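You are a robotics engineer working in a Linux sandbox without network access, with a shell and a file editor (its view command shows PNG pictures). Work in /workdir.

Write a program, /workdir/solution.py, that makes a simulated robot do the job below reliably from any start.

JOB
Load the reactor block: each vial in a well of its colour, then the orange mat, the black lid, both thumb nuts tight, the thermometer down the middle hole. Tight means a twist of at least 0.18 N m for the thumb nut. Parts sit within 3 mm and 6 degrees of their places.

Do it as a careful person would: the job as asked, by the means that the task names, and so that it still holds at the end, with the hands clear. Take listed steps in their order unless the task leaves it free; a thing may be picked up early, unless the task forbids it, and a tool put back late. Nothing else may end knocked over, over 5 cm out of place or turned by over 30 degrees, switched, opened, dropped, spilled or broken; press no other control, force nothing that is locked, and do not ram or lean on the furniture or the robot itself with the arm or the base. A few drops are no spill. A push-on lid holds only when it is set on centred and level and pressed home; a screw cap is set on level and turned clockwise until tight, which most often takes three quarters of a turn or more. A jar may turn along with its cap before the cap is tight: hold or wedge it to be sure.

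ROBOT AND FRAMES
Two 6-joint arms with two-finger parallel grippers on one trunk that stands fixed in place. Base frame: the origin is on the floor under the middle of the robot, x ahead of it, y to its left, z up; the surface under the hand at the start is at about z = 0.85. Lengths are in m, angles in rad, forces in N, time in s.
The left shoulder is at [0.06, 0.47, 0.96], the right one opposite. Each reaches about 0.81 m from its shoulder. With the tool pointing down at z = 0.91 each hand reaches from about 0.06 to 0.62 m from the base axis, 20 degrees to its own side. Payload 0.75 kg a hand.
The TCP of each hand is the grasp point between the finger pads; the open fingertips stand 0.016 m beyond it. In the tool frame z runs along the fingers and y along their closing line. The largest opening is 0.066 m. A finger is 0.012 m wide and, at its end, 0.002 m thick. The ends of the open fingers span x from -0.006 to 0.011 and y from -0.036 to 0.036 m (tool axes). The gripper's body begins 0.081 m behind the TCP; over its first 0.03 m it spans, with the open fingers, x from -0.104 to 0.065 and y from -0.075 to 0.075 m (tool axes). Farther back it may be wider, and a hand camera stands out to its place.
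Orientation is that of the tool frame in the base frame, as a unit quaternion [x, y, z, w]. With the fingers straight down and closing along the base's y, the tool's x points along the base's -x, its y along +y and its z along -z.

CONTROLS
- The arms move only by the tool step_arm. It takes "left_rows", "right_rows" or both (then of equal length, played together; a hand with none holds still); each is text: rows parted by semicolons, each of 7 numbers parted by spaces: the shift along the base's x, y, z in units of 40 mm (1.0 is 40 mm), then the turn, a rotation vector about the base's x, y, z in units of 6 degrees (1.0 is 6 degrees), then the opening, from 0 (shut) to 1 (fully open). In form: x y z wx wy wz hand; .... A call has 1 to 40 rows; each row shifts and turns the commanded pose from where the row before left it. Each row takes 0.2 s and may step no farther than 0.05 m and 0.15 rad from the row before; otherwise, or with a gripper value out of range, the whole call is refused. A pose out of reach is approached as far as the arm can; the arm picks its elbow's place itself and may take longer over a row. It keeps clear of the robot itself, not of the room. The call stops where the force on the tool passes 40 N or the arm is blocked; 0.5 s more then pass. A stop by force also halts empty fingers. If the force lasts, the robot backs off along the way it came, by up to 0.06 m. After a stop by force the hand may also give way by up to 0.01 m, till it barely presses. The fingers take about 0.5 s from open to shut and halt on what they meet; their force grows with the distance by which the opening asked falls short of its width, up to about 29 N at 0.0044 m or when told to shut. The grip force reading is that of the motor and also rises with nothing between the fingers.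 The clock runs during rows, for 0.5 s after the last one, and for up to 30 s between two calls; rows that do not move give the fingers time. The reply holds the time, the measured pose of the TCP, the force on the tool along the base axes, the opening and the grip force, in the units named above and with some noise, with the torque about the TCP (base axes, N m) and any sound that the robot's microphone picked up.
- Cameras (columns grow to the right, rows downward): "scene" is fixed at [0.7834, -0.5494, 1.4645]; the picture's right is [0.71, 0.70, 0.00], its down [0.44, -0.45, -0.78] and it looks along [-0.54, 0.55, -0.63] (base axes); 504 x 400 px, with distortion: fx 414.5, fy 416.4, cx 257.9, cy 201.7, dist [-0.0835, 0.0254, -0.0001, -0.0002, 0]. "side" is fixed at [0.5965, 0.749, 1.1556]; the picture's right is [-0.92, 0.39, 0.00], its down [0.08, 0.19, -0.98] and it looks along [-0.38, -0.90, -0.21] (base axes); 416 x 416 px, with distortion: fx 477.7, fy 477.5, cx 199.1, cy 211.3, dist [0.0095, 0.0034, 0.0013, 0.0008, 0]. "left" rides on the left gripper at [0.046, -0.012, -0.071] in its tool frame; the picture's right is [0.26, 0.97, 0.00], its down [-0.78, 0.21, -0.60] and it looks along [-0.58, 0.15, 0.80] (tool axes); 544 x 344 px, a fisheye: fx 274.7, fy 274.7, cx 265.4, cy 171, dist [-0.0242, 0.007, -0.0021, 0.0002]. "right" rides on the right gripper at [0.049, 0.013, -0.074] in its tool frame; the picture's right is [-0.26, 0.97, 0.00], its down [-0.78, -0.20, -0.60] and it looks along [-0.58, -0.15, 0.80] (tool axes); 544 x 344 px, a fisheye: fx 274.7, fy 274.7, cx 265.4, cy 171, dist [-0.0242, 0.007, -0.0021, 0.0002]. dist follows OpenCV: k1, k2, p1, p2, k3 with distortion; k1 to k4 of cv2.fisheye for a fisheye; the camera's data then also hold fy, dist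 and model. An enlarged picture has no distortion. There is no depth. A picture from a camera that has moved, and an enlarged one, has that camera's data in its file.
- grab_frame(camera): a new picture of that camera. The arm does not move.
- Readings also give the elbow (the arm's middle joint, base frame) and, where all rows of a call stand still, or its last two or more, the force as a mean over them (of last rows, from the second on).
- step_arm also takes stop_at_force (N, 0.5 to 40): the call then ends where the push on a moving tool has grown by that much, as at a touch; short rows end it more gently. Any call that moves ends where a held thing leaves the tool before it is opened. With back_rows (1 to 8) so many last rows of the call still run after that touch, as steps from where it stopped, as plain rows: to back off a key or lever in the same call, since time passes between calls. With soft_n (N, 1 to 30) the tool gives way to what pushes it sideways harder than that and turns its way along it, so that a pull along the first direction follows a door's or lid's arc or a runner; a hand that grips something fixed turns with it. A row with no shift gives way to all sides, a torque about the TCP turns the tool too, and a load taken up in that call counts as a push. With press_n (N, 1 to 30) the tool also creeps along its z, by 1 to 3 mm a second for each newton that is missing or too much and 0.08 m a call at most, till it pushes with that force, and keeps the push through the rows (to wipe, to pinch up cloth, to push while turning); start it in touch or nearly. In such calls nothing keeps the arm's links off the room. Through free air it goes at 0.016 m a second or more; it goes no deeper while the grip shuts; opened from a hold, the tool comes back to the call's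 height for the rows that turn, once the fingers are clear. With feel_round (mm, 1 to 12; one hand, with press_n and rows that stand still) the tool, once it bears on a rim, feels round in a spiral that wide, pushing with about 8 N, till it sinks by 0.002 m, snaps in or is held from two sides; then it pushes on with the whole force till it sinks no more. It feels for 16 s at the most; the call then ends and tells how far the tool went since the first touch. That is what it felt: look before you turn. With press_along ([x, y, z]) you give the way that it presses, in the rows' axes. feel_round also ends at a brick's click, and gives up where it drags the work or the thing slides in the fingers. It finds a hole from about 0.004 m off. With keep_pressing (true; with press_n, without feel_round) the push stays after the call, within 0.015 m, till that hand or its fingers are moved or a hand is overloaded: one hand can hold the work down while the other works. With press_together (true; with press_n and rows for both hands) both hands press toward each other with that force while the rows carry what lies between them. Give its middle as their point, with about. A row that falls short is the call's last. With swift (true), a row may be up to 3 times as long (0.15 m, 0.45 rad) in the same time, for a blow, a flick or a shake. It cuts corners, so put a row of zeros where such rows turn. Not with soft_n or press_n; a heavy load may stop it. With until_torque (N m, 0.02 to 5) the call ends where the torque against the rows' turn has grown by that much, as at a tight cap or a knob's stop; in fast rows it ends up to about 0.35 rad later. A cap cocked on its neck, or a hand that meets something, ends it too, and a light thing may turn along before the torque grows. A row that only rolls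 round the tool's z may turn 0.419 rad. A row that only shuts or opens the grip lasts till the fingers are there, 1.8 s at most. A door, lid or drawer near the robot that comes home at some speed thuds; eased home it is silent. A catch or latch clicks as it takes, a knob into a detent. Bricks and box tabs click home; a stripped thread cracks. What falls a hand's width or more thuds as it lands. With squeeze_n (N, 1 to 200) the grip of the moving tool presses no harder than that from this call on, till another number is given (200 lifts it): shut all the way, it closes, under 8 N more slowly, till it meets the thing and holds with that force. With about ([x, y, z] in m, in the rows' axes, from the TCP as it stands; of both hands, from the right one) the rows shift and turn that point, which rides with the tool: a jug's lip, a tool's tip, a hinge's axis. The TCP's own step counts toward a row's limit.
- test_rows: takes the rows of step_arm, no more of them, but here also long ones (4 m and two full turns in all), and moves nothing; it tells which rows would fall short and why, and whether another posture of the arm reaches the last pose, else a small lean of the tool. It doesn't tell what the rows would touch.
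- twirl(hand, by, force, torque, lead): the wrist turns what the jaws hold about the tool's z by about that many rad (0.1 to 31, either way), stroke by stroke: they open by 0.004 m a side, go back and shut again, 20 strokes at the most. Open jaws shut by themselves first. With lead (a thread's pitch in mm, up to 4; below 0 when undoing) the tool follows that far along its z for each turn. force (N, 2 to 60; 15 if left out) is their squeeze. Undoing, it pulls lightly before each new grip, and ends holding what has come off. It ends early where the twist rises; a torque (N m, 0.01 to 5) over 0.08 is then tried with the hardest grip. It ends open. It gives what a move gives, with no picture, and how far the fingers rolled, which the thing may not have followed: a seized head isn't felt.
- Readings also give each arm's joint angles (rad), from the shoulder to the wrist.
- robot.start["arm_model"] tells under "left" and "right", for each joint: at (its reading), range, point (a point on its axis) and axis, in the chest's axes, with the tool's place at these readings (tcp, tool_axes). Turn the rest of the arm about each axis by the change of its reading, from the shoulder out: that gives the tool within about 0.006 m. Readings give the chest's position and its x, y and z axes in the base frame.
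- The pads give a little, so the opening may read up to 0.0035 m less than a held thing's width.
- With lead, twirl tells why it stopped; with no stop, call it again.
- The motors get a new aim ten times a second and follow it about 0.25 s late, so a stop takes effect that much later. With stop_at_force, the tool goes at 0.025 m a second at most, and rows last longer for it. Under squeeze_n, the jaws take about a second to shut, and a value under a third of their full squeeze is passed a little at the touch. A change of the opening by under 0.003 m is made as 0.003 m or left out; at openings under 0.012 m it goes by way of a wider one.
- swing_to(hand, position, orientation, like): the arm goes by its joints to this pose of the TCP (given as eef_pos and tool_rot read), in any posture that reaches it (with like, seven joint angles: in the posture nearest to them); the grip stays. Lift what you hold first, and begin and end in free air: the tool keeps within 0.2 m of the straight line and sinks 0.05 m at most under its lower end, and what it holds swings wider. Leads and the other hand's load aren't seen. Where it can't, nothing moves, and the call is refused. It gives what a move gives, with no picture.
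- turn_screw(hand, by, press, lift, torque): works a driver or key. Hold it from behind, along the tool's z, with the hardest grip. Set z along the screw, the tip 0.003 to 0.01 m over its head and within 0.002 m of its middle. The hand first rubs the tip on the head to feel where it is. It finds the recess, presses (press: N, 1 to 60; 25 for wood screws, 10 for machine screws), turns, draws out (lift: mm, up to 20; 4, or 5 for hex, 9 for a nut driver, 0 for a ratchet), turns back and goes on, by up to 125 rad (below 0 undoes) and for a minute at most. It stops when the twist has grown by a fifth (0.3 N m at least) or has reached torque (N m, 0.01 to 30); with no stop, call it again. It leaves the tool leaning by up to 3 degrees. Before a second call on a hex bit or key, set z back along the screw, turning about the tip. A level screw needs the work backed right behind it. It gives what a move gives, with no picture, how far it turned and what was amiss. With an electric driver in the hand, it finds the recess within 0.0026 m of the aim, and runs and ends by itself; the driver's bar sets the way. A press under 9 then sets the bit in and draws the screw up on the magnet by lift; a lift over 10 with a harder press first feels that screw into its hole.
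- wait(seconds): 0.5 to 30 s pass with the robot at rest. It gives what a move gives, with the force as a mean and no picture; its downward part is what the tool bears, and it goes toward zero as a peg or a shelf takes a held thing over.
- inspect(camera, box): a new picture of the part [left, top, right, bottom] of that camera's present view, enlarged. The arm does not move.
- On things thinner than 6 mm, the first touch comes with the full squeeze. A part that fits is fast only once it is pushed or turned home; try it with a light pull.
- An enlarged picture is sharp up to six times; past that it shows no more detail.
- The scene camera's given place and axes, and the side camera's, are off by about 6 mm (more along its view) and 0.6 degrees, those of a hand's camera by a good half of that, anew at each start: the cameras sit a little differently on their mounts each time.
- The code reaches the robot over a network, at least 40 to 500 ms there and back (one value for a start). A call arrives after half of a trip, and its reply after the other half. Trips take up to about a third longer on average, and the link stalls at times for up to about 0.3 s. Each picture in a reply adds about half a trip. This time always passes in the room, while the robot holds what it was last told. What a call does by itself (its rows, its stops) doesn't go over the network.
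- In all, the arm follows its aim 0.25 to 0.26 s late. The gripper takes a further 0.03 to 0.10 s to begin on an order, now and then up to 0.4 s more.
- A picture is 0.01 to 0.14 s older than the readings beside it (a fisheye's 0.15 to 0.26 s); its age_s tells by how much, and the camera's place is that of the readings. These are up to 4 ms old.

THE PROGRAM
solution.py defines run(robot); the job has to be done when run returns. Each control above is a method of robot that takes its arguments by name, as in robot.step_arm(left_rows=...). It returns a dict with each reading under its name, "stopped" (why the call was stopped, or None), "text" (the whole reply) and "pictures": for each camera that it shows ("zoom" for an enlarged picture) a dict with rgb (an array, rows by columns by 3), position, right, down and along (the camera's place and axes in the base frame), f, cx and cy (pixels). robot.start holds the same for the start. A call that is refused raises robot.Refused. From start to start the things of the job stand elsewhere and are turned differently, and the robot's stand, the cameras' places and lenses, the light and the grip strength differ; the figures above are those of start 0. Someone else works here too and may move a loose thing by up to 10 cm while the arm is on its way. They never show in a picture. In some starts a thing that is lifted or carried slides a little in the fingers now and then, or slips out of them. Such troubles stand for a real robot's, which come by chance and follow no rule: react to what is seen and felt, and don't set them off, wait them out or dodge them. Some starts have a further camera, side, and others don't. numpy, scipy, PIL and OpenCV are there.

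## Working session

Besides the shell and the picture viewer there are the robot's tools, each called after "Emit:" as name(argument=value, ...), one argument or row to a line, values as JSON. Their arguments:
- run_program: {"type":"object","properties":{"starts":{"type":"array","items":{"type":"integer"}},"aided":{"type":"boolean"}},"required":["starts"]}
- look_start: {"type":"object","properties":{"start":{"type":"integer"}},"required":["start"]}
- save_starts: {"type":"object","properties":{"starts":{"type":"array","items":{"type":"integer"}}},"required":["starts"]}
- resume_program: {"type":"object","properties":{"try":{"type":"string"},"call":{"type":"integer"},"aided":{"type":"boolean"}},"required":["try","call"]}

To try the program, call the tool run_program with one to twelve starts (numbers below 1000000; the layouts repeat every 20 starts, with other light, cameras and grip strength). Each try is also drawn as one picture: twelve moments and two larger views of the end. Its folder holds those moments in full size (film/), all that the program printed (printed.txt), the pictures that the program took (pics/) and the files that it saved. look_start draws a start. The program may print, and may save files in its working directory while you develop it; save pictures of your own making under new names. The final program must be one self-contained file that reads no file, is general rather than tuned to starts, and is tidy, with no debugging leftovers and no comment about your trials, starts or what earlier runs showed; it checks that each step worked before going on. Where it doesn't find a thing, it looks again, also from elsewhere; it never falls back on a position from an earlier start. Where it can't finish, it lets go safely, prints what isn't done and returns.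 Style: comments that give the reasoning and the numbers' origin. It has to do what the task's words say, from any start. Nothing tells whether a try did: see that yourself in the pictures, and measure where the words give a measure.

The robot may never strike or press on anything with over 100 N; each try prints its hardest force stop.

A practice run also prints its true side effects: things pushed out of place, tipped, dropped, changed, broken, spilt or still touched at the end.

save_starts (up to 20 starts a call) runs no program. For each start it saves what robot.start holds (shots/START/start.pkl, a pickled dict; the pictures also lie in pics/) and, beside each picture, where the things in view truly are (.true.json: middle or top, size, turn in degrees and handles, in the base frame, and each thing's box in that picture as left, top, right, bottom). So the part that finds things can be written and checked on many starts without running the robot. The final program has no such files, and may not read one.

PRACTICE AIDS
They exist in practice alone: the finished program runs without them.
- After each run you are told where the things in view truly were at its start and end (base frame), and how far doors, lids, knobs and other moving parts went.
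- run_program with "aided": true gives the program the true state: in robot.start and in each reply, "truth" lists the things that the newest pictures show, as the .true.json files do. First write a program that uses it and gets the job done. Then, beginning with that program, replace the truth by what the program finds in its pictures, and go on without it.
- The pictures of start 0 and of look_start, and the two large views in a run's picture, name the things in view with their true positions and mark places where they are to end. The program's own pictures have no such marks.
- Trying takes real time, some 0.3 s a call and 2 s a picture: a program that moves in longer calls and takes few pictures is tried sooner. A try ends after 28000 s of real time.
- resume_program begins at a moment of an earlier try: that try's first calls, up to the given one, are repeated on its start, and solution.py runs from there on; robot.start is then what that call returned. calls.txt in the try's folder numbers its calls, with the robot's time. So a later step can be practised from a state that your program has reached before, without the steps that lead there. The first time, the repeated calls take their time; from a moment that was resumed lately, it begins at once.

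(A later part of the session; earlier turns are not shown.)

```bash
cd /workdir; cat src/p4_things.py src/p6_plan.py
```

```text
# ---------------------------------------------------------------- the things
# All sizes were measured in enlarged pictures. A loose thing's origin is the middle of its
# underside, with z up as it is to sit on the block.

COLOURS = ("red", "yellow", "green", "blue", "purple")
BLOCK_TOP, RACK_TOP = 0.8843, 0.868
STUD_TOP = 0.933
# Heights of the undersides on the block: each part lies on the one before it.
WELL_FLOOR, MAT_SEAT, LID_SEAT, NUT_SEAT = 0.858, 0.903, 0.908, 0.918


def prism(T, half_length, half_width, top, radius=0.0):
    """An obstacle: a rounded rectangle about T's origin that stands up to the height `top`."""
    return [T[0, 3], T[1, 3], np.arctan2(T[1, 0], T[0, 0]), half_length, half_width, radius, top]


def gap(points, prisms):
    """How far each point is from the nearest prism. Heights are surer than places, and count double."""
    x, y, heading, half_length, half_width, radius, top = np.transpose(prisms)
    d = ((points[..., :2] @ [1, 1j])[..., None] - x - 1j * y) * np.exp(-1j * heading)
    a, b = abs(d.real) - half_length, abs(d.imag) - half_width
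    aside = np.hypot(a.clip(0), b.clip(0)) + np.maximum(a, b).clip(None, 0) - radius
    return np.maximum(aside, 2 * (points[..., 2:] - top)).min(-1)


def box_outline(eye, half_length, half_width, height, feature):
    """The silhouette of a box seen from above: its lower edges where the eye sees a side, else the upper."""
    edges = []
    for out, along, half, span in ((X, Y, half_length, half_width), (Y, X, half_width, half_length)):
        for sign in (-1, 1):
            middle = sign * half * out + (0 if sign * eye @ out > half else height) * Z
            edges.append(segment(middle - span * along, middle + span * along, sign * out, int(span / (3 * MM))))
    return np.vstack(edges), feature


class Block(Grid):
    pitch, height, lengthwise = 30 * MM, BLOCK_TOP, Y
    radius, inside, feature = 12.6 * MM, 9.4 * MM, staticmethod(vividness)  # the coloured rings
    faintest = 0.05  # they are thin, and pale in bright light
    studs = np.array([[-89 * MM, 0, 0], [89 * MM, 0, 0]])
    search_wide = dict(reaches=(6 * MM, 3 * MM, 1.5 * MM, 0.7 * MM))
    colours = None

    def outline(self, eye):
        if self.colours is None:
            return super().outline(eye)
        return [(circle(self.radius, 0, mark[:2]), tint(colour)) for mark, colour in zip(self.marks, self.colours)]

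    def read_colours(self, pictures):
        """Notes the colour of each well's ring."""
        rings = carry(self.pose, [circle(11 * MM, 0, mark[:2])[:, :3] for mark in self.marks])
        votes = sum(np.array([(tint(c)(p.sample(p.project(rings))) * p.shows(rings)).sum(1) for c in COLOURS]) for p in pictures)
        self.colours = [COLOURS[k] for k in votes.argmax(0)]

    def prisms(self):
        return [prism(self.pose, 104 * MM, 29 * MM, BLOCK_TOP),
                *(prism(self.pose @ pose(stud), 0, 0, STUD_TOP, 4 * MM) for stud in self.studs)]


def stud_outline(eye):
    """An M6 stud, about the middle of its chamfered tip."""
    far = circle(3 * MM, -MM)
    return [(np.vstack([flanks(eye, 3 * MM, -12 * MM, -MM, 5), far[far[:, 6:8] @ eye[:2] < 0], circle(2.1 * MM, count=16)]), None)]


def hole_outline(eye):
    """The middle hole of the lid: its chamfer and its bore."""
    return [(np.vstack([circle(3.65 * MM), circle(2.7 * MM, -MM)]), None)]


class Rack(Grid):
    pitch, height, lengthwise = 42 * MM, RACK_TOP, X
    radius, inside, feature = 7.55 * MM, 0, staticmethod(darkness)  # the holes
    faintest = 0.14
    tube = np.array([84 * MM, 63 * MM, 0])  # holds the thermometer; two short pegs stand in line with it

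    def prisms(self):
        return [prism(self.pose @ pose(21.5 * MM * Y), 104 * MM, 61.5 * MM, RACK_TOP),
                prism(self.pose @ pose(self.tube), 0, 0, 0.925, 6 * MM),
                *(prism(self.pose @ pose(self.tube * [k, 1, 0]), 0, 0, RACK_TOP + 10 * MM, 3 * MM) for k in (-1, 0))]


class Round:
    """A thing made of cylinders (radius, from, to), pinched across its axis at `grip_height`."""
    spins = turns(Z, np.arange(0, 360, 15) * DEG)
    doubt = np.array([3 * MM, 3 * MM, 1.5 * MM, 2 * DEG, 2 * DEG, 0.01 * DEG])
    search = dict(span=7 * MM, reaches=(1.5 * MM, MM, 0.6 * MM))  # for fits from a pose that may be stale
    leads = np.zeros((1, 3))  # what has to meet a hole or a stud
    pose = None

    def __init__(self):
        self.hull = np.vstack([circle(r, z, count=12)[:, :3] for r, *ends in self.solids for z in ends])
        self.width = 2 * max(r for r, _, _ in self.solids)
        self.opening = self.width + 11 * MM
        self.grasps = np.array([tool_pose(self.grip_height * Z, 0, lean * DEG) @ pose(-PAD) for lean in range(-170, 181, 10)])
        self.awkward = np.zeros(len(self.grasps))

    def seated_outline(self, eye):
        return self.outline(eye)

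    def prisms(self):
        axis = self.pose[:3, 2]
        lying, out = norm(axis[:2]), []
        for r, low, high in self.solids:
            T = pose(carry(self.pose, (low + high) / 2 * Z), np.arctan2(axis[1], axis[0]) * Z)
            half = (high - low) / 2
            out.append(prism(T, half * lying, r * lying, T[2, 3] + half * abs(axis[2]) + r * lying, r * abs(axis[2])))
        return out


def body(thing, above=0.0):
    """Points round the part of a thing that stands over this height."""
    return np.maximum(carry(thing.pose, thing.hull), [-9, -9, above])


def axis_pose(at, axis):
    """The pose of a round thing with its z along `axis` and its y level."""
    axis = unit(np.asarray(axis, float))
    heading = np.arctan2(axis[1], axis[0])
    return pose(at, heading * Z) @ pose(turn=np.arccos(axis[2]) * Y)


class Vial(Round):
    solids = [(7.5 * MM, 0, 45 * MM)]
    grip_height, rise, squeeze = 37 * MM, 40 * MM, 20
    label = (7.7 * MM, 13.5 * MM, 41.5 * MM)

    def __init__(self, colour):
        super().__init__()
        self.colour, self.name = colour, colour + " vial"

    def outline(self, eye):
        r, low, high = self.label
        curves = flanks(eye, r, low + MM, high - MM), near_arc(eye, r, low, -1), near_arc(eye, r, high, 1)
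        return [(np.vstack(curves), tint(self.colour))]

    def seated_outline(self, eye):
        """In a well, only the label's upper edge stands out from the ring of the same colour."""
        return [(near_arc(eye, self.label[0], self.label[2], 1, 60), tint(self.colour))]


class Nut(Round):
    name = "thumb nut"
    solids = [(7.7 * MM, 0, 5 * MM), (13.4 * MM, 5 * MM, 16 * MM)]
    grip_height, rise, squeeze = 9 * MM, 30 * MM, 30

    def outline(self, eye):
        rim, collar, low, high = 13.05 * MM, 7.7 * MM, 4.8 * MM, 16 * MM
        steep = abs(unit(eye - 8 * MM * Z)[2])
        curves = [(flanks(eye, rim, low, high, int(2 + 10 * (1 - steep**2))), None)]
        if eye[2] > high:
            curves += [(circle(rim, high, count=36), None), (near_arc(eye, rim, low, -1), None)]
        elif eye[2] < 0:
            curves += [(circle(rim, low, count=36), None), (near_arc(eye, rim, high, 1), None), (circle(collar), None)]
        else:
            curves += [(np.vstack([near_arc(eye, rim, low, -1), near_arc(eye, rim, high, 1), near_arc(eye, collar, 0, -1)]), None)]
        if steep > 0.4:
            curves.append((circle(3.3 * MM, high * (eye[2] > 0), count=16), None))
        return curves


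class Thermometer(Round):
    name = "thermometer"
    solids = [(2 * MM, 0, 55 * MM), (13.5 * MM, 55 * MM, 69 * MM)]
    grip_height, rise, squeeze = 61 * MM, 64 * MM, 30
    drawn = False  # out of its tube, the stem shows

    def outline(self, eye):
        head = np.vstack([flanks(eye, 13.5 * MM, 57 * MM, 66 * MM, 6), near_arc(eye, 13.5 * MM, 55.5 * MM, -1)])
        dial = circle(12.15 * MM, 69 * MM, count=36) if eye[2] > 80 * MM else near_arc(eye, 12.15 * MM, 69 * MM, -1)
        hidden = 12 * MM * max(eye[2] - 55 * MM, 0) / max(norm(eye[:2]) - 13.5 * MM, MM)  # by the head
        if self.drawn and hidden < 48 * MM:
            head = np.vstack([head, flanks(eye, 2 * MM, 2 * MM, 53 * MM - hidden, 12), near_arc(eye, 2 * MM, 0, -1, 16)])
        return [(head, None), (dial, lightness)]


class Plate:
    """The mat or the lid: a hole for each stud and one in the middle. It is pinched across its
    width, at or near the middle, with the tips `bite` over its underside."""
    spins = turns(Z, [0, np.pi])
    width, opening, rise = 58 * MM, FULL_OPENING, 42 * MM
    doubt = np.array([3 * MM, 3 * MM, MM, 0.5 * DEG, 0.5 * DEG, 2 * DEG])
    search, leads = Block.search_wide, Block.studs
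    pose = None

    def __init__(self, name, thickness, feature, bites, squeeze):
        self.name, self.thickness, self.feature, self.squeeze = name, thickness, feature, squeeze
        self.hull = np.array(list(itertools.product((-104 * MM, 0, 104 * MM), (-29 * MM, 29 * MM), (0, thickness))))
        choices = list(itertools.product(bites, (0, 15, 30), range(0, 51, 5)))
        self.grasps = np.array([tool_pose([-back * MM, 0, bite + 2 * MM], 0, lean * DEG) @ pose(-PAD) for bite, back, lean in choices])
        self.awkward = np.array([(bite != bites[0]) + back / 20 for bite, back, _ in choices])

    def outline(self, eye):
        holes = np.vstack([circle(3.45 * MM, self.thickness, (x * MM, 0), 12) for x in (-89, 89)])
        return [box_outline(eye, 104 * MM, 29 * MM, self.thickness, self.feature), (holes, darkness)]

    seated_outline = outline

    def prisms(self):
        return [prism(self.pose, 104 * MM, 29 * MM, carry(self.pose, self.hull)[:, 2].max())]


# ---------------------------------------------------------------- choosing grasps

def hand_costs(arm, thing, at, grasps, obstacles, clutter):
    """For each grasp and spin of a thing that rests at pose `at`: what it costs this arm, and the
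    tool's pose. Leaning costs, and so does nearness to obstacles and joint limits; 1 is a little awkward."""
    tools = at @ thing.spins @ grasps[:, None]
    lean, roll = np.arccos(np.clip(-tools[..., 2, 2], -1, 1)), abs(tools[..., 2, 1])
    room = np.minimum(arm.room(tools), arm.room(shifted(tools, thing.rise * Z)))
    cost = (lean / (25 * DEG)) ** 2 + 3 * (1 - room / 0.4).clip(0) ** 2 + (roll / 0.1) ** 2
    cost[(room < 0.01) | (lean > 56 * DEG) | (roll > 0.3)] = np.inf
    points = hand_points(thing.opening)
    near = [p for p in obstacles if gap(at[:3, 3] * [1, 1, 0], [p]) < 0.2]
    for index in map(tuple, np.argwhere(np.isfinite(cost))):
        hand = carry(tools[index], points)
        clear = gap(hand[hand[:, 2] < max(SAFE_HEIGHT, hand[:, 2].min() + MM)], near).min()
        cost[index] += np.inf if clear < MM else (3 * MM / clear) ** 2 + (1 - gap(hand, clutter).min() / 0.01).clip(0)
    return cost, tools


class Bench:
    """What is known of the bench, and the ways to carry a thing across it."""

    def __init__(self, arms):
        self.arms = arms
        self.block, self.rack = Block(), Rack()
        self.vials = [Vial(colour) for colour in COLOURS * 2]
        self.mat = Plate("orange mat", 5 * MM, tint("orange"), (-2 * MM, 1.2 * MM), 20)
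        self.lid = Plate("black lid", 10 * MM, darkness, (3 * MM,), 30)
        self.nuts, self.thermometer = [Nut(), Nut()], Thermometer()
        self.things = [*self.vials, self.mat, self.lid, *self.nuts, self.thermometer]
        self.supports = []  # the low bars that the mat and lid lay on
        self.placed = set()

    def obstacles(self, but):
        things = [p for thing in self.things if thing is not but and thing.pose is not None for p in thing.prisms()]
        return [prism(np.eye(4), 9, 9, BENCH), *self.block.prisms(), *self.rack.prisms(), *self.supports, *things]

    def clutter(self):
        """Other lab ware stands behind the rack: racks of tubes, and a tall pipette stand on the left."""
        return [prism(self.rack.pose @ pose([0.67, 0, 0]), 0.5, 1, 0.985), prism(self.rack.pose @ pose([0.66, 0.6, 0]), 0.5, 0.5, 2)]

    def costs(self, arm, thing, at, grasps):
        """The cost and the tool's pose for each grasp, at its best spin."""
        cost, tools = hand_costs(arm, thing, at, grasps, self.obstacles(thing), self.clutter())
        best = np.arange(len(tools)), cost.argmin(1)
        return cost[best], tools[best]

    def rests(self, thing):
        """Poses in which a round thing can be set down for a new grip: on free patches of the
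        bench or of the rack's top, upright; a nut that is upside down also goes on its side."""
        on_bench = np.mgrid[-130:131:10, -400:201:10, 0:1].reshape(3, -1).T * MM + (BENCH - RACK_TOP) * Z
        on_rack = MM * np.array([[x, y, 0] for x in (-63, -21, 21, 63) for y in (0, 45)])
        poses = []
        for spots in carry(self.rack.pose, on_rack), carry(self.rack.pose, on_bench):
            clear = gap(spots, [p for p in self.obstacles(thing) if p[-1] > spots[0, 2] + MM])
            while clear.max() > thing.width / 2 + 12 * MM:
                spot = spots[np.argmax(clear.clip(0, 0.04) - 0.01 * norm(spots - self.block.pose[:3, 3]))]
                poses.append(pose(spot))
                clear[norm(spots - spot) < 0.04] = 0
        if thing.pose[2, 2] < -0.5:
            sides = turns(Z, np.arange(0, 360, 90) * DEG) @ axis_pose([-thing.grip_height, 0, thing.width / 2], X)
            poses = [T @ side for T in poses if T[2, 3] < BENCH + MM for side in sides] + poses
        return poses

    def route(self, thing, goals, care):
        """The first leg of the easiest way to any of the goals: an arm, its pose for the pick and
        where it takes the thing. `care` weighs how awkward the hand is at the goal."""
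        places, tables = [thing.pose, *goals], []
        for more in ([], self.rests(thing) if isinstance(thing, (Vial, Nut)) else []):
            places += more
            tables += [[self.costs(arm, thing, at, thing.grasps) for arm in self.arms] for at in places[len(tables):]]
            cost = np.array([[c + thing.awkward / 2 for c, _ in table] for table in tables])
            cost[1:len(goals) + 1] *= care
            legs = cost[:, None] + cost + 4  # each grip is a risk of its own
            leg = legs.min((2, 3))
            leg[:, 0] = np.inf
            left = np.array([0 if 0 < k <= len(goals) else np.inf for k in range(len(places))])
            for _ in range(4):
                left = np.minimum(left, (leg + left).min(1))
            if left[0] < 9:  # no way by a second grip could be much better
                break
        if np.isinf(left[0]):
            raise Trouble(f"no hand can take the {thing.name} there")
        to = np.argmin(leg[0] + left)
        a, grasp = np.unravel_index(legs[0, to].argmin(), cost.shape[1:])
        note("route", thing.name, self.arms[a].side, "to", "goal" if to <= len(goals) else places[to][:3, 3].round(3), "cost", round(left[0], 1), cost[0, a, grasp].round(1), cost[to, a, grasp].round(1), "lean", [round(np.degrees(np.arccos(min(1, -tables[k][a][1][grasp][2, 2])))) for k in (0, to)])  # DEV
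        return self.arms[a], tables[0][a][1][grasp], places[to]

    def stroke(self, nut):
        """An arm and its grasps, 15 degrees apart, along the best clockwise stroke round a nut on its
        stud. Upright, that is a roll of the wrist alone; the hand leans only to reach far."""
        choices = []
        for arm, lean in itertools.product(self.arms, (0, 10, 20, 30, 40)):
            grasp = tool_pose(nut.grip_height * Z, 0, lean * DEG) @ pose(-PAD[2] * Z)
            cost = hand_costs(arm, nut, nut.pose, grasp[None], self.obstacles(nut), self.clutter())[0][0]
            cost = np.tile(cost[::-1], 2) - (lean / 25) ** 2
            for ok, run in itertools.groupby(range(len(cost)), lambda k: cost[k] < 2.5):
                run = list(run)[:len(nut.spins) - 1]
                if ok and len(run) > 2:
                    worth = (len(run) - 1) / (2 + lean / 5 + cost[run].mean())
                    choices.append((worth, arm, np.tile(nut.spins[::-1], (2, 1, 1))[run] @ grasp))
        if not choices:
            raise Trouble("no hand can turn the thumb nut")
        return max(choices, key=lambda choice: choice[0])[1:]
```

```bash
cd /workdir; cat src/p7_handle.py src/p8_job.py
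```

```text
# ---------------------------------------------------------------- picking up and setting down

class Hands(Bench):
    """Moves things. Each move is aimed by a fresh picture, as they may shift or slide in the fingers."""
    working = None

    def use(self, arm):
        """Only one arm is over the bench at a time; the other waits beside its shoulder."""
        for other in self.arms:
            if other is not arm and self.working is not arm:
                other.swing(tool_pose([0.22, 0.52 * np.sign(other.shoulder[1]), 1.08], 0))
        self.working = arm

    def check(self, arm, thing):
        """Looks closely where a thing should be, and notes where it is."""
        picture = arm.look(body(thing))
        nearer = [body(vial) for vial in self.vials if vial.pose is not None and
                  norm(vial.pose[:2, 3] - picture.eye[:2]) < norm(thing.pose[:2, 3] - picture.eye[:2]) - 5 * MM]
        picture = picture.without(*(nearer if isinstance(thing, (Vial, Nut)) else []))
        T, support = fit(thing.outline, thing.pose, [picture], thing.doubt, **thing.search)
        note("check", thing.name, round(support, 2), change(thing.pose, T))  # DEV
        if support < 0.45:
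            raise Trouble(f"the {thing.name} isn't where it was")
        thing.pose = T

    def measure_load(self, arm):
        """Notes how the load sits in the fingers."""
        thing = arm.load
        picture = arm.look(carry(arm.tool @ arm.held, thing.hull))
        doubt = np.r_[[2 * MM] * 3, 3 * DEG, 3 * DEG, thing.doubt[5]]
        T, support = fit(thing.outline, picture.tool @ arm.held, [picture], doubt, **thing.search)
        note("load", thing.name, round(support, 2), change(arm.held, inverse(picture.tool) @ T), "pad", (carry(inverse(T) @ picture.tool, PAD) * 1e3).round(1))  # DEV
        if support < 0.45:
            raise Trouble(f"the {thing.name} has shifted in the fingers")
        thing.pose, arm.held = T, inverse(picture.tool) @ T

    def close_on(self, arm, thing, T, hover):
        """Brings the open fingers to pose T, coming down by `hover`, and shuts them on the thing."""
        pads, height = PAD + [[0, 20 * MM, 0], [0, -20 * MM, 0]], carry(T, PAD)[2]
        arm.take_aim(T, pads, hover, MM)
        if arm.sink(pads, height) > 3 * MM:
            raise Trouble(f"the fingers met something beside the {thing.name}")
        arm.grip(0, squeeze_n=thing.squeeze)
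        note("grip", thing.name, arm.read("gripper_width"), arm.read("grip_force"), change(T, arm.tool))  # DEV
        if abs(arm.read("gripper_width") + 1.5 * MM - thing.width) > 3.5 * MM:  # the pads give up to 3.5 mm
            raise Trouble(f"the fingers missed the {thing.name}")

    def pick(self, arm, thing, T):
        self.use(arm)
        grasp = inverse(thing.pose) @ T
        arm.opening = thing.opening
        arm.swing(shifted(T, thing.rise * Z))
        self.check(arm, thing)
        self.close_on(arm, thing, thing.pose @ grasp, 16 * MM)
        arm.load, arm.held = thing, inverse(arm.tool) @ thing.pose
        arm.line(shifted(arm.tool, thing.rise * Z), 12 * MM)
        self.measure_load(arm)

    def turned_to_hand(self, arm, goal):
        """The goal, turned about its z so that the hand, as it holds the thing, is best placed."""
        cost, tools = self.costs(arm, arm.load, goal, inverse(arm.held)[None])
        if np.isinf(cost[0]):
            raise Trouble(f"the {arm.load.name} can't be set there with this grip")
        return tools[0] @ arm.held

    def release(self, arm):
        thing = arm.load
        thing.pose, arm.load = arm.tool @ arm.held, None
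        arm.grip(thing.opening)
        arm.line(shifted(arm.tool, 30 * MM * Z), 10 * MM)

    def set_down(self, arm, rest):
        """Stands the load on a flat place. The last 2 mm of the way are more than is there, to make sure of the touch."""
        thing, rest = arm.load, self.turned_to_hand(arm, rest)
        arm.swing(shifted(rest, 20 * MM * Z) @ inverse(arm.held))
        self.measure_load(arm)
        middle = arm.held[None, :3, 3]
        arm.take_aim(rest @ inverse(arm.held), middle, 8 * MM, 2 * MM)
        lag = arm.sink(middle, rest[2, 3] - 2 * MM)
        note("set down", round(lag * 1e3, 1), change(rest, arm.tool @ arm.held))  # DEV
        self.release(arm)
        thing.pose = rest
        self.check(arm, thing)

    def fetch(self, thing, goals, care=1):
        """Gets a thing into a hand that can take it to one of the goals, setting it down
        in between if need be. Gives that arm and the goal's index."""
        for _ in range(5):
            arm, T, to = self.route(thing, goals, care)
            self.pick(arm, thing, T)
            for index, goal in enumerate(goals):
                if to is goal:
                    return arm, index
            self.set_down(arm, to)
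        raise Trouble(f"the {thing.name} doesn't get any nearer")

    def thread(self, arm, goal, way, sight):
        """Brings the load to `goal` on the block, where the last `way` metres lead into a hole or
        over a stud. `sight` measures the load and the block. If it lands on the rim, it is lifted
        and aimed anew. Gives the goal as it was last seen."""
        on_block, depth = inverse(self.block.pose) @ goal, min(way, 7 * MM)
        for attempt in range(6):
            sight()
            seat = self.block.pose @ on_block
            T, leads = seat @ inverse(arm.held), carry(arm.held, arm.load.leads)
            rim = shifted(T, way * Z)
            arm.take_aim(rim, leads, 6 * MM, 0.5 * MM)
            short = arm.sink(leads, seat[2, 3] + way - depth)
            note("rim", attempt, round(short * 1e3, 1), change(shifted(seat, (way - depth) * Z), arm.tool @ arm.held))  # DEV
            if short < 2.5 * MM and (depth == way or arm.slide_down(T, leads)):
                return seat
            arm.line(shifted(rim, 10 * MM * Z), 6 * MM)
        raise Trouble(f"the {arm.load.name} doesn't go in")


# ---------------------------------------------------------------- the job

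class Job(Hands):
    def survey(self):
        """Takes the pictures that calibrate the arms and show the whole bench."""
        grids, pictures = (self.block, self.rack), []
        for k, arm in enumerate(self.arms):
            self.use(arm)
            for other, shift, heading, lean, roll, distance in SURVEY:
                grid, mirror = grids[(k + other) % 2], 1 - 2 * k
                middle = [0.42, 0.13 if grid is self.rack else -0.13, grid.height] if grid.pose is None else grid.pose[:3, 3]
                T = view_pose(arm, np.add(middle, [*shift, 0]), mirror * heading * DEG, lean * DEG, mirror * roll * DEG, distance)
                if T is not None:
                    arm.swing(T)
                    pictures.append(arm.look())
                for grid in grids:
                    if grid.pose is None:
                        grid.search(pictures[-1:])
        if not calibrate(self.arms, grids, pictures):
            raise Trouble("the pictures don't agree on the block and the rack")
        self.block.read_colours(pictures)
        return pictures

    def on_block(self, x, y, height):
        return self.block.pose @ pose([x, y, height - BLOCK_TOP])

    def move_block(self, move):
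        for thing in (self.block, *self.placed):
            thing.pose = move @ thing.pose

    def sight_block(self, arm, near=None):
        """Notes where the block is, by its rings or by the plate that covers them. Seen from the
        same pose of the arm as the load, the arm's errors drop out."""
        self.measure_load(arm)
        top = next((plate for plate in (self.lid, self.mat) if plate in self.placed), self.block)
        rings = carry(self.block.pose, self.block.marks)
        if top is self.block:
            picture = arm.look(rings if near is None else rings[np.argsort(norm(rings - near))[:6]])
        else:
            picture = arm.look(body(top) if near is None else near + circle(40 * MM)[:, :3])
        hiding = [thing for thing in (*self.placed, arm.load) if thing and (top is self.block or thing.pose[2, 3] > top.pose[2, 3])]
        picture = picture.without(*(body(thing, top.pose[2, 3]) for thing in hiding))
        T, support = fit(top.outline, top.pose, [picture], [3 * MM, 3 * MM, MM, 0.3 * DEG, 0.3 * DEG, DEG], **Block.search_wide)
        note("block", round(support, 2), change(top.pose, T))  # DEV
        if support < 0.5:
            raise Trouble("the block isn't where it was")
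        self.move_block(T @ inverse(top.pose))
        return picture

    def confirm(self, arm, thing, seat):
        """Checks that a thing that was let go sits in its place. The hole or the studs leave it
        little play sideways, so a slanting view tells its height well."""
        thing.pose = seat
        back = shifted(arm.over(arm.tool), 40 * MM * unit(arm.tool[:3, 0] * [1, 1, 0]))
        if arm.room(back) > 0:
            arm.swing(back)
        doubt = [0.7 * MM, 0.7 * MM, 4 * MM, DEG, DEG, thing.doubt[5]]
        T, support = fit(thing.seated_outline, seat, [arm.look(body(thing, BLOCK_TOP))], doubt)
        note("confirm", thing.name, round(support, 2), change(seat, T))  # DEV
        if support < 0.5 or norm(T[:3, 3] - seat[:3, 3]) > 3 * MM:
            raise Trouble(f"the {thing.name} doesn't sit in its place")
        thing.pose = T
        self.placed.add(thing)

    def load_vial(self, vial):
        wells = [k for k, colour in enumerate(self.block.colours) if colour == vial.colour and k not in self.filled]
        goals = [self.on_block(*self.block.marks[k, :2], WELL_FLOOR) for k in wells]
        arm, index = self.fetch(vial, goals, 3)
        goal, way = self.turned_to_hand(arm, goals[index]), BLOCK_TOP - WELL_FLOOR
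        arm.swing(shifted(goal, (way + 22 * MM) * Z) @ inverse(arm.held))
        seat = self.thread(arm, goal, way, lambda: self.sight_block(arm, goal[:3, 3]))
        self.release(arm)
        self.confirm(arm, vial, seat)
        self.filled.add(wells[index])

    def load_plate(self, plate, height):
        arm, _ = self.fetch(plate, [self.on_block(0, 0, height)], 2)
        goal, way = self.turned_to_hand(arm, self.on_block(0, 0, height)), STUD_TOP - height

        def sight():  # the plate hides what is under it, so the block is seen from 9 cm aside
            over = shifted(goal, (SAFE_HEIGHT + 5 * MM - height) * Z) @ inverse(arm.held)
            arm.swing(max((shifted(over, side * 90 * MM * goal[:3, 1]) for side in (-1, 1)), key=arm.room))
            self.sight_block(arm)
            arm.swing(shifted(goal, (way + 16 * MM) * Z) @ inverse(arm.held))

        seat = self.thread(arm, goal, way, sight)
        self.release(arm)
        self.confirm(arm, plate, seat)

    def sight_mark(self, arm, goal, way, outline, mark):
        """Sights a stud or the middle hole, at `mark` in the block's axes, with the load held 3 cm
        beyond it, and comes back over it."""
        over = shifted(goal, (way + 14 * MM) * Z) @ inverse(arm.held)
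        level = unit(over[:3, 0] * [1, 1, 0])
        views = [shifted(over, 30 * MM * aside) for aside in (-level, np.cross(Z, level), np.cross(level, Z))]
        view = next((T for T in views if arm.room(T) > 0), over)
        arm.line(view) if norm(arm.tool[:3, 3] - view[:3, 3]) < 0.05 else arm.swing(view)
        self.measure_load(arm)
        expected = self.block.pose @ pose(mark)
        picture = arm.look(expected[None, :3, 3]).without(body(arm.load, goal[2, 3] + way + 50 * MM * (arm.load is self.thermometer)))
        T, support = fit(outline, expected, [picture], [3 * MM, 3 * MM, 0.5 * MM] + [0.1 * DEG] * 3, **Round.search)
        note("mark", round(support, 2), change(expected, T))  # DEV
        if support < 0.6:
            raise Trouble("the block isn't where it was")
        self.move_block(pose(T[:3, 3] - expected[:3, 3]))

    def load_nut(self, nut):
        studs = [stud for stud in self.block.studs if all(norm(thing.pose[:2, 3] - carry(self.block.pose, stud)[:2]) > 10 * MM for thing in self.placed)]
        way = 6 * MM  # it slides so far before the thread bites
        goals = [self.on_block(*stud[:2], STUD_TOP - way) for stud in studs]
        arm, index = self.fetch(nut, goals, 3)
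        goal, tip = self.turned_to_hand(arm, goals[index]), studs[index] + (STUD_TOP - BLOCK_TOP) * Z
        seat = self.thread(arm, goal, way, lambda: self.sight_mark(arm, goal, way, stud_outline, tip))
        note("deeper", arm.sink(carry(arm.held, nut.leads), seat[2, 3] - 5 * MM), change(seat, arm.tool @ arm.held))  # DEV
        seat[2, 3] = (arm.tool @ arm.held)[2, 3]
        self.release(arm)
        nut.pose = seat
        self.placed.add(nut)

    def gauge(self, arm, nut):
        """Notes how far down its stud a nut is."""
        T, support = fit(nut.outline, nut.pose, [arm.look(body(nut))], [MM, MM, 2 * MM, 0.5 * DEG, 0.5 * DEG, 0.01 * DEG], **nut.search)
        note("gauge", round(support, 2), change(nut.pose, T), round(T[2, 3] * 1e3, 1), seen("thumb nut"))  # DEV
        if support < 0.45 or T[2, 3] > STUD_TOP:
            raise Trouble("the thumb nut isn't on its stud")
        nut.pose = pose(T[:3, 3])

    def tighten(self, nut):
        nut.pose = pose(nut.pose[:3, 3])
        arm, grasps = self.stroke(nut)
        note("stroke", arm.side, len(grasps), np.degrees(np.arccos(-grasps[0, 2, 2])))  # DEV
        self.use(arm)
        arm.opening = nut.opening
        arm.swing(shifted(nut.pose @ grasps[0], 25 * MM * Z))
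        for stroke in range(14):
            self.gauge(arm, nut)
            self.close_on(arm, nut, nut.pose @ grasps[0], 3 * MM if stroke else 14 * MM)
            path = np.array([arm.joints_for(nut.pose @ grasp) for grasp in grasps])
            path += arm.q - path[0]
            arm.follow(path[1:], until_torque=0.12)
            note("turned", arm.reply["stopped"], round(arm.q[5] - path[0, 5], 2), arm.read("ft_torque"), arm.read("wrist_force"), change(nut.pose @ grasps[0], arm.tool))  # DEV
            if arm.reply["stopped"]:
                for k in range(8):
                    arm.send([arm.aim + 0.015 * np.eye(6)[5]] * 3)
                    note("  push", k, round(arm.q[5], 3), arm.read("ft_torque"), arm.read("wrist_force"))  # DEV
                    if abs(arm.read("ft_torque")[2]) > 0.3:
                        break
                arm.grip(nut.opening)
                self.gauge(arm, nut)
                arm.line(shifted(arm.tool, 30 * MM * Z), 10 * MM)
                return
            arm.grip(nut.opening)
            arm.follow(path[::-1][1:], swift=True)

    def load_thermometer(self):
        thing, way = self.thermometer, 55 * MM
        goal = self.on_block(0, 0, NUT_SEAT - way)
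        arm, _ = self.fetch(thing, [goal], 2)
        thing.drawn = True
        goal = self.turned_to_hand(arm, goal)
        seat = self.thread(arm, goal, way, lambda: self.sight_mark(arm, goal, way, hole_outline, (NUT_SEAT - BLOCK_TOP) * Z))
        self.release(arm)
        thing.drawn = False
        self.confirm(arm, thing, seat)
```

```bash
cd /workdir; for f in dev/tail.py dev/e7.py dev/g1.py dev/lib.py dev/h0.py dev/build.sh dev/mkres.py dev/truth.py dev/fake.py; do echo "--- $f"; cat $f; done; ls dev/cache runs
```

```text
--- dev/tail.py


# ======== dev harness (not part of the final program) ========
import pickle as _pickle, time as _time, traceback as _tb, sys as _sys, types as _types, io as _io
_SPY=[None]
def note(*a):
    s=_SPY[0]
    with open('notes.txt','a') as f: print('%d %d'%(s.base+len(s.log)-1,s.now),*a,file=f)
def change(A,B):
    return ' '.join('%.1f'%v for v in (B[:3,3]-A[:3,3])*1e3)+' / '+' '.join('%.1f'%v for v in turn_between(A,B)/DEG)
def seen(name):
    return [(t['centre'],t['yaw'],t.get('tilt')) for t in (_SPY[0].log[-1][2].get('truth') or []) if t['name']==name]
class Spy:
    def __init__(s, robot):
        s._r = robot; s.Refused = robot.Refused; s.start = robot.start; s.log = [('start', {}, s._strip(robot.start))]; s.base=0; s.now=0
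    def _strip(s, r):
        r = dict(r); r['pictures'] = {k: {a: b for a, b in p.items() if a != 'rgb'} for k, p in r.get('pictures', {}).items()}; return r
    def __getattr__(s, name):
        f = getattr(s._r, name)
        def call(**k):
            t = _time.time(); r = f(**k); e = s._strip(r); e['real'] = _time.time() - t; s.log.append((name, k, e)); s.now=r.get('time',s.now); return r
        return call
    def save(s): _pickle.dump(s.log, open('log.pkl', 'wb'))
def state_of(job):
    for a in job.arms:
        if not hasattr(a,'shot0'): a.shot0=_SPY[0].log[0][2]['pictures'][a.side]
    arms=[{k:(job.things.index(v) if k=='load' and v else v) for k,v in vars(a).items() if k not in('robot','first_picture')} for a in job.arms]
    for a in arms: a['reply']=_SPY[0]._strip(a['reply'])
    return dict(arms=arms,poses=[t.pose for t in job.things],block=job.block.pose,colours=job.block.colours,rack=job.rack.pose,supports=job.supports,
        placed=[job.things.index(t) for t in job.placed],filled=job.filled,working=job.arms.index(job.working),call=_SPY[0].base+len(_SPY[0].log)-1,extra=getattr(job,'extra',None))
def checkpoint(job,name):
    st=state_of(job); _pickle.dump(st,open('cp_%s.pkl'%name,'wb')); note('CHECKPOINT',name)
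def reply_key(r): return np.r_[r['left_eef_pos'],r['right_eef_pos']] if 'left_eef_pos' in r else np.tile(list(r['pictures'].values())[0]['position'],2)
def restore(robot,st=None):
    if st is None: st=min(STATES,key=lambda s:np.abs(s['key']-reply_key(robot.start)).sum())
    arms=[Arm.__new__(Arm) for _ in range(2)]; job=Job(arms)
    for a,d in zip(arms,st['arms']):
        vars(a).update(d); a.robot=robot
        if 'first_shot' in d: a.shot0=d['first_shot']
        a.first_picture=Picture.__new__(Picture); sh=a.shot0
        vars(a.first_picture).update(f=sh['f'],middle=np.array([sh['cx'],sh['cy']]),lens=sh['dist'],open=np.ones((344,544)))
        if a.load is not None: a.load=job.things[a.load]
    for t,T in zip(job.things,st['poses']): t.pose=T
    job.block.pose,job.block.colours,job.rack.pose,job.supports,job.filled=st['block'],st['colours'],st['rack'],st['supports'],st['filled']
    job.placed={job.things[k] for k in st['placed']}; job.working=arms[st['working']]; job.extra=st['extra']
    if _SPY[0]: _SPY[0].base=st['call']; open('base.txt','w').write(str(st['call']))
    return job
_run = run
def run(robot):
    spy = _SPY[0] = Spy(robot)
    try: _run(spy)
    except Exception: note(_tb.format_exc()); print(_tb.format_exc()[-300:])
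    finally: spy.save()
--- dev/e7.py
def from_truth(job,robot):
    TT={}
    for n,k,r in robot.log:
        for t in r.get('truth') or []: TT[(t['name'],round(t['centre'][0],2),round(t['centre'][1],2))]=t
    TT=list(TT.values()); D={t['name']:np.array(t['centre']) for t in TT}
    W=level_pose(np.array([D['reactor block'],D['thermometer']-[.084,.063,0]]),np.array([job.block.pose[:2,3],job.rack.pose[:2,3]]),0)
    free=list(job.things)
    for t in TT:
        nm=t['name']; c=np.array(t['centre']); yaw=t['yaw']*DEG
        for th in free:
            if th.name==nm or (nm,th.name) in(('seal mat','orange mat'),('reactor lid','black lid')):
                h=t['size'][2]
                T=pose(c,yaw*Z) if isinstance(th,Plate) else axis_pose(c,pose(turn=yaw*Z)[:3,:3]@pose(turn=t['tilt']*DEG*Y)[:3,2])
                th.pose=W@T@pose([0,0,-h/2]); th.pose[2,3]+=.0005*(round(h*1000)%2); free.remove(th); break
def run(robot):
    job=Job([Arm(robot,'right'),Arm(robot,'left')]); job.filled=set()
    job.survey(); from_truth(job,robot); checkpoint(job,'survey')
    for v in sorted(job.vials,key=lambda v:v.pose[1,3]):
        job.load_vial(v); checkpoint(job,'v%d'%len(job.placed))
    job.load_plate(job.mat,MAT_SEAT); checkpoint(job,'mat')
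    job.load_plate(job.lid,LID_SEAT); checkpoint(job,'lid')
    print('done')
--- dev/g1.py
def run(robot):
    job=restore(robot)
    job.load_plate(job.lid,LID_SEAT); checkpoint(job,'lid')
    job.load_nut(job.nuts[1]); checkpoint(job,'nut')
    job.tighten(job.nuts[1]); checkpoint(job,'tight')
    job.load_thermometer()
--- dev/lib.py
import sys,os,pickle,glob,types,time
sys.path[:0]=['/workdir','/workdir/dev']
import numpy as np,cv2
from mont import mont
from truth import truth
np.set_printoptions(precision=2,suppress=True,linewidth=200)
def load(extra=()):
    S=types.ModuleType('solution'); sys.modules['solution']=S
    for f in sorted(glob.glob('/workdir/src/p*.py'))+list(extra): exec(compile(open(f).read(),f,'exec'),S.__dict__)
    S.note=lambda *a:print(*a); S.change=lambda A,B:" ".join("%.1f"%v for v in (B[:3,3]-A[:3,3])*1e3)+" / "+" ".join("%.1f"%v for v in S.turn_between(A,B)/S.DEG)
    return S
def log(run):
    d='/workdir/runs/'+run; L=pickle.load(open(d+'/log.pkl','rb'))
    F=sorted((f for f in glob.glob(d+'/pics/*.png') if '/000_' not in f),key=lambda f:int(os.path.basename(f).split('_')[0]))
    F=iter(F[max(0,len(F)-sum(len(r['pictures']) for n,k,r in L[1:])):])
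    last={}
    for n,k,r in L:
        last.update({a:b for a,b in r.items() if a.startswith(('left_','right_'))}); r.update(last)
    for i,(n,k,r) in enumerate(L):
        for c,p in r['pictures'].items():
            f='%s/pics/000_%s.png'%(d,c) if i==0 else next(F,'')
            p['file']=f
            if os.path.exists(f): p['rgb']=cv2.imread(f)[...,::-1].copy()
    return L
def pictures(S,run):
    L=log(run); rob=types.SimpleNamespace(start=L[0][2]); arms={h:S.Arm(rob,h) for h in('left','right')}; out=[]
    for i,(n,k,r) in enumerate(L):
        if 'left_eef_pos' in r:
            for a in arms.values(): a.reply=r
        for c,p in r['pictures'].items():
            h=k.get('camera',c)
            if h in arms: P=S.Picture(arms[h],p); P.i=i; out.append(P)
    return arms,out
def bgr(P): return np.ascontiguousarray(np.clip(P if isinstance(P,np.ndarray) else P.rgb,0,255).astype(np.uint8)[...,::-1])
def dots(im,uv,col=(255,0,255),s=1,r=1):
    for u in np.reshape(uv,(-1,2)):
        if np.all(np.abs(u)<5000): cv2.circle(im,tuple(int(v) for v in np.round(((u+.5)*s-.5)*8)),int(r*8),col,-1,cv2.LINE_AA,3)
    return im
def calibrated(S,run):
    arms,P=pictures(S,run); C=pickle.load(open('/workdir/runs/%s/cal.pkl'%run,'rb'))
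    arms['right'].errors,arms['left'].errors=C['err']; P=[p for p in P if p.i>0]
    for p in P: p.locate()
    return arms,P,C
def to_cal(S,C):
    T={t['name']:np.array(t['centre']) for t in C['truth']}
    return S.level_pose(np.array([T['reactor block'],T['thermometer']-[.084,.063,0]]),np.array([C['G'][0][:2,3],C['G'][1][:2,3]]),0)
def commands(S,L,h):
    """per step_arm call of arm h: (index, commanded joint path, read joints, reply)"""
    a=S.Arm(types.SimpleNamespace(start=L[0][2]),h); T=S.tool_pose(L[0][2][h+'_eef_pos'],0); out=[]
    for i,(n,k,r) in enumerate(L):
        if h+'_rows' in k:
            path=[]
            for row in k[h+'_rows'].split(';'):
                v=np.array(row.split(),float); p=T[:3,3]+v[:3]*.04; T=S.pose(turn=v[3:6]*6*S.DEG)@T; T[:3,3]=p; path.append(a.solve(T))
            a.reply=r; out.append((i,np.array(path),a.solve(a.read_pose()),r))
    return out
def restored(S,run,cp):
    """pictures of a run with the calibration of its checkpoint"""
    st=pickle.load(open('/workdir/runs/%s/cp_%s.pkl'%(run,cp),'rb')); arms,P=pictures(S,run)
    arms['right'].errors,arms['left'].errors=[a['errors'] for a in st['arms']]; P=[p for p in P if p.i>0]
    for p in P: p.locate()
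    return st,{p.i:p for p in P}
def drawn(S,p,*items):
    im=bgr(p)
    for (outline,T),col in zip(items,[(255,0,255),(0,255,0),(255,255,0),(0,255,255)]):
        for c,f in outline(S.carry(S.inverse(T),p.eye)):
            if len(c): dots(im,p.project(S.carry(T,c[:,:3])),col,1,1.2)
    return im

def resumed(S,run,base,cp):
    """pictures {call: Picture} of a run (resumed from run `base`), with the calibration of checkpoint cp of `run`"""
    st=pickle.load(open('/workdir/runs/%s/cp_%s.pkl'%(run,cp),'rb')); L=log(run); L0=log(base) if base!=run else L
    off=int(open('/workdir/runs/%s/base.txt'%run).read()) if os.path.exists('/workdir/runs/%s/base.txt'%run) else 0
    arms={h:S.Arm(types.SimpleNamespace(start=L0[0][2]),h) for h in('right','left')}; P={}
    for a,d in zip(arms.values(),st['arms']): a.errors=d['errors']
    class Lazy(dict):
        def __missing__(s,c):
            n,k,r=L[c-off]; a=arms[k['camera']]; a.reply=r; return S.Picture(a,list(r['pictures'].values())[0])
    return st,Lazy(),[i+off for i,(n,k,r) in enumerate(L) if i and r['pictures']]
--- dev/h0.py
from lib import *
S=load(); S.note=lambda *a:None
for run in sys.argv[1:]:
    arms,P=pictures(S,run); W=[p for p in P if p.lens is not None and p.i>0][:20]; G=[S.Block(),S.Rack()]
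    ok=S.calibrate([arms['right'],arms['left']],G,W); G[0].read_colours(W)
    pickle.dump(dict(err=[arms[h].errors for h in('right','left')],G=[g.pose for g in G],colours=G[0].colours),open('/workdir/dev/cache/%s.pkl'%run,'wb')); print(run,ok)
--- dev/build.sh
#!/bin/sh
# usage: build.sh [extra dev files]; "final" = no harness
cd /workdir
if [ "$1" = final ]; then cat src/p*.py | grep -v '# DEV$' > solution.py; else cat src/p*.py "$@" dev/tail.py > solution.py; fi
python3 -c "import ast;ast.parse(open('/workdir/solution.py').read())"
--- dev/mkres.py
"""mkres.py RUN:CP,RUN:CP devfile... : builds solution.py with the checkpoint states embedded; prints the call numbers"""
import sys,pickle,base64,subprocess,zlib,numpy as np
sts=[]
for item in sys.argv[1].split(','):
    run,cp=item.split(':'); st=pickle.load(open(f'/workdir/runs/{run}/cp_{cp}.pkl','rb'))
    for a in st['arms']:
        if 'first_shot' in a: a['first_shot']={k:v for k,v in a['first_shot'].items() if k!='rgb'}
    L=pickle.load(open(f'/workdir/runs/{run}/log.pkl','rb')); base=int(open(f'/workdir/runs/{run}/base.txt').read()) if __import__('os').path.exists(f'/workdir/runs/{run}/base.txt') else 0
    r=L[st['call']-base][2]
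    st['key']=np.r_[r['left_eef_pos'],r['right_eef_pos']] if 'left_eef_pos' in r else np.tile(list(r['pictures'].values())[0]['position'],2)
    sts.append(st); print('resume',run,'call',st['call'])
open('/tmp/state.py','w').write('import pickle as _p,base64 as _b,zlib as _z\nSTATES=_p.loads(_z.decompress(_b.b64decode(%r)))\n'%base64.b64encode(zlib.compress(pickle.dumps(sts))))
subprocess.run(['/workdir/dev/build.sh','/tmp/state.py',*sys.argv[2:]],check=True)
--- dev/truth.py
import json,glob,pickle,numpy as np
def truth(s):
    out={}
    for f in sorted(glob.glob('/workdir/shots/%d/pics/*.true.json'%(s%20))):
        for t in json.load(open(f))['things']: out[(t['name'],tuple(t['centre']))]=t
    return list(out.values())
--- dev/fake.py
# kinematic stand-in for the robot: checks rows and reach offline
import pickle,numpy as np,sys,copy
from scipy.spatial.transform import Rotation as Rot
class Fake:
    class Refused(Exception): pass
    def __init__(s,n):
        s.start=pickle.load(open('/workdir/shots/%d/start.pkl'%n,'rb')); s.r=dict(s.start); s.rows=0;s.calls=0;s.minz=9
    def step_arm(s,**k):
        s.calls+=1
        for h in('left','right'):
            if h+'_rows' not in k: continue
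            p=np.array(s.r[h+'_eef_pos']);R=Rot.from_quat(s.r[h+'_tool_rot'])
            rows=k[h+'_rows'].split(';'); assert len(rows)<=40
            for row in rows:
                v=np.array(row.split(),float); assert np.linalg.norm(v[:3])*.04<=.05 and np.linalg.norm(v[3:6])*np.radians(6)<=.15 and 0<=v[6]<=1
                p=p+v[:3]*.04;R=Rot.from_rotvec(v[3:6]*np.radians(6))*R; s.rows+=1; s.minz=min(s.minz,p[2])
            s.r=dict(s.r); s.r[h+'_eef_pos']=p; s.r[h+'_tool_rot']=R.as_quat()
        return s.r
    def grab_frame(s,camera): return s.r
    def inspect(s,camera,box): return s.r
dev/cache:
010_start20.pkl
010_start24.pkl
010_start25.pkl
010_start26.pkl
010_start33.pkl
010_start34.pkl
010_start37.pkl
010_start38.pkl
010_start39.pkl
011_start57.pkl
018_start40.pkl
018_start46.pkl
018_start58.pkl
018_start63.pkl

runs:
002_start19
003_start0
004_start0
004_start15
004_start3
004_start8
005_start0
005_start13
005_start5
006_start0
006_start15
006_start3
006_start4
006_start8
007_start0
007_start15
007_start3
007_start4
008_start0
008_start13
008_start18
008_start5
009_start109
009_start131
009_start152
009_start173
009_start194
009_start21
009_start217
009_start238
009_start259
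009_start44
009_start65
009_start86
010_start20
010_start24
010_start25
010_start26
010_start32
010_start33
010_start34
010_start37
010_start38
010_start39
011_start40
011_start46
011_start57
012_start43
012_start48
012_start60
013_start43
013_start48
013_start60
014_start40
014_start46
014_start58
014_start63
015_start46
016_start46
017_start46
017_start58
017_start63
018_start40
018_start46
018_start58
018_start63
019_start46
020_start46
021_start46
```

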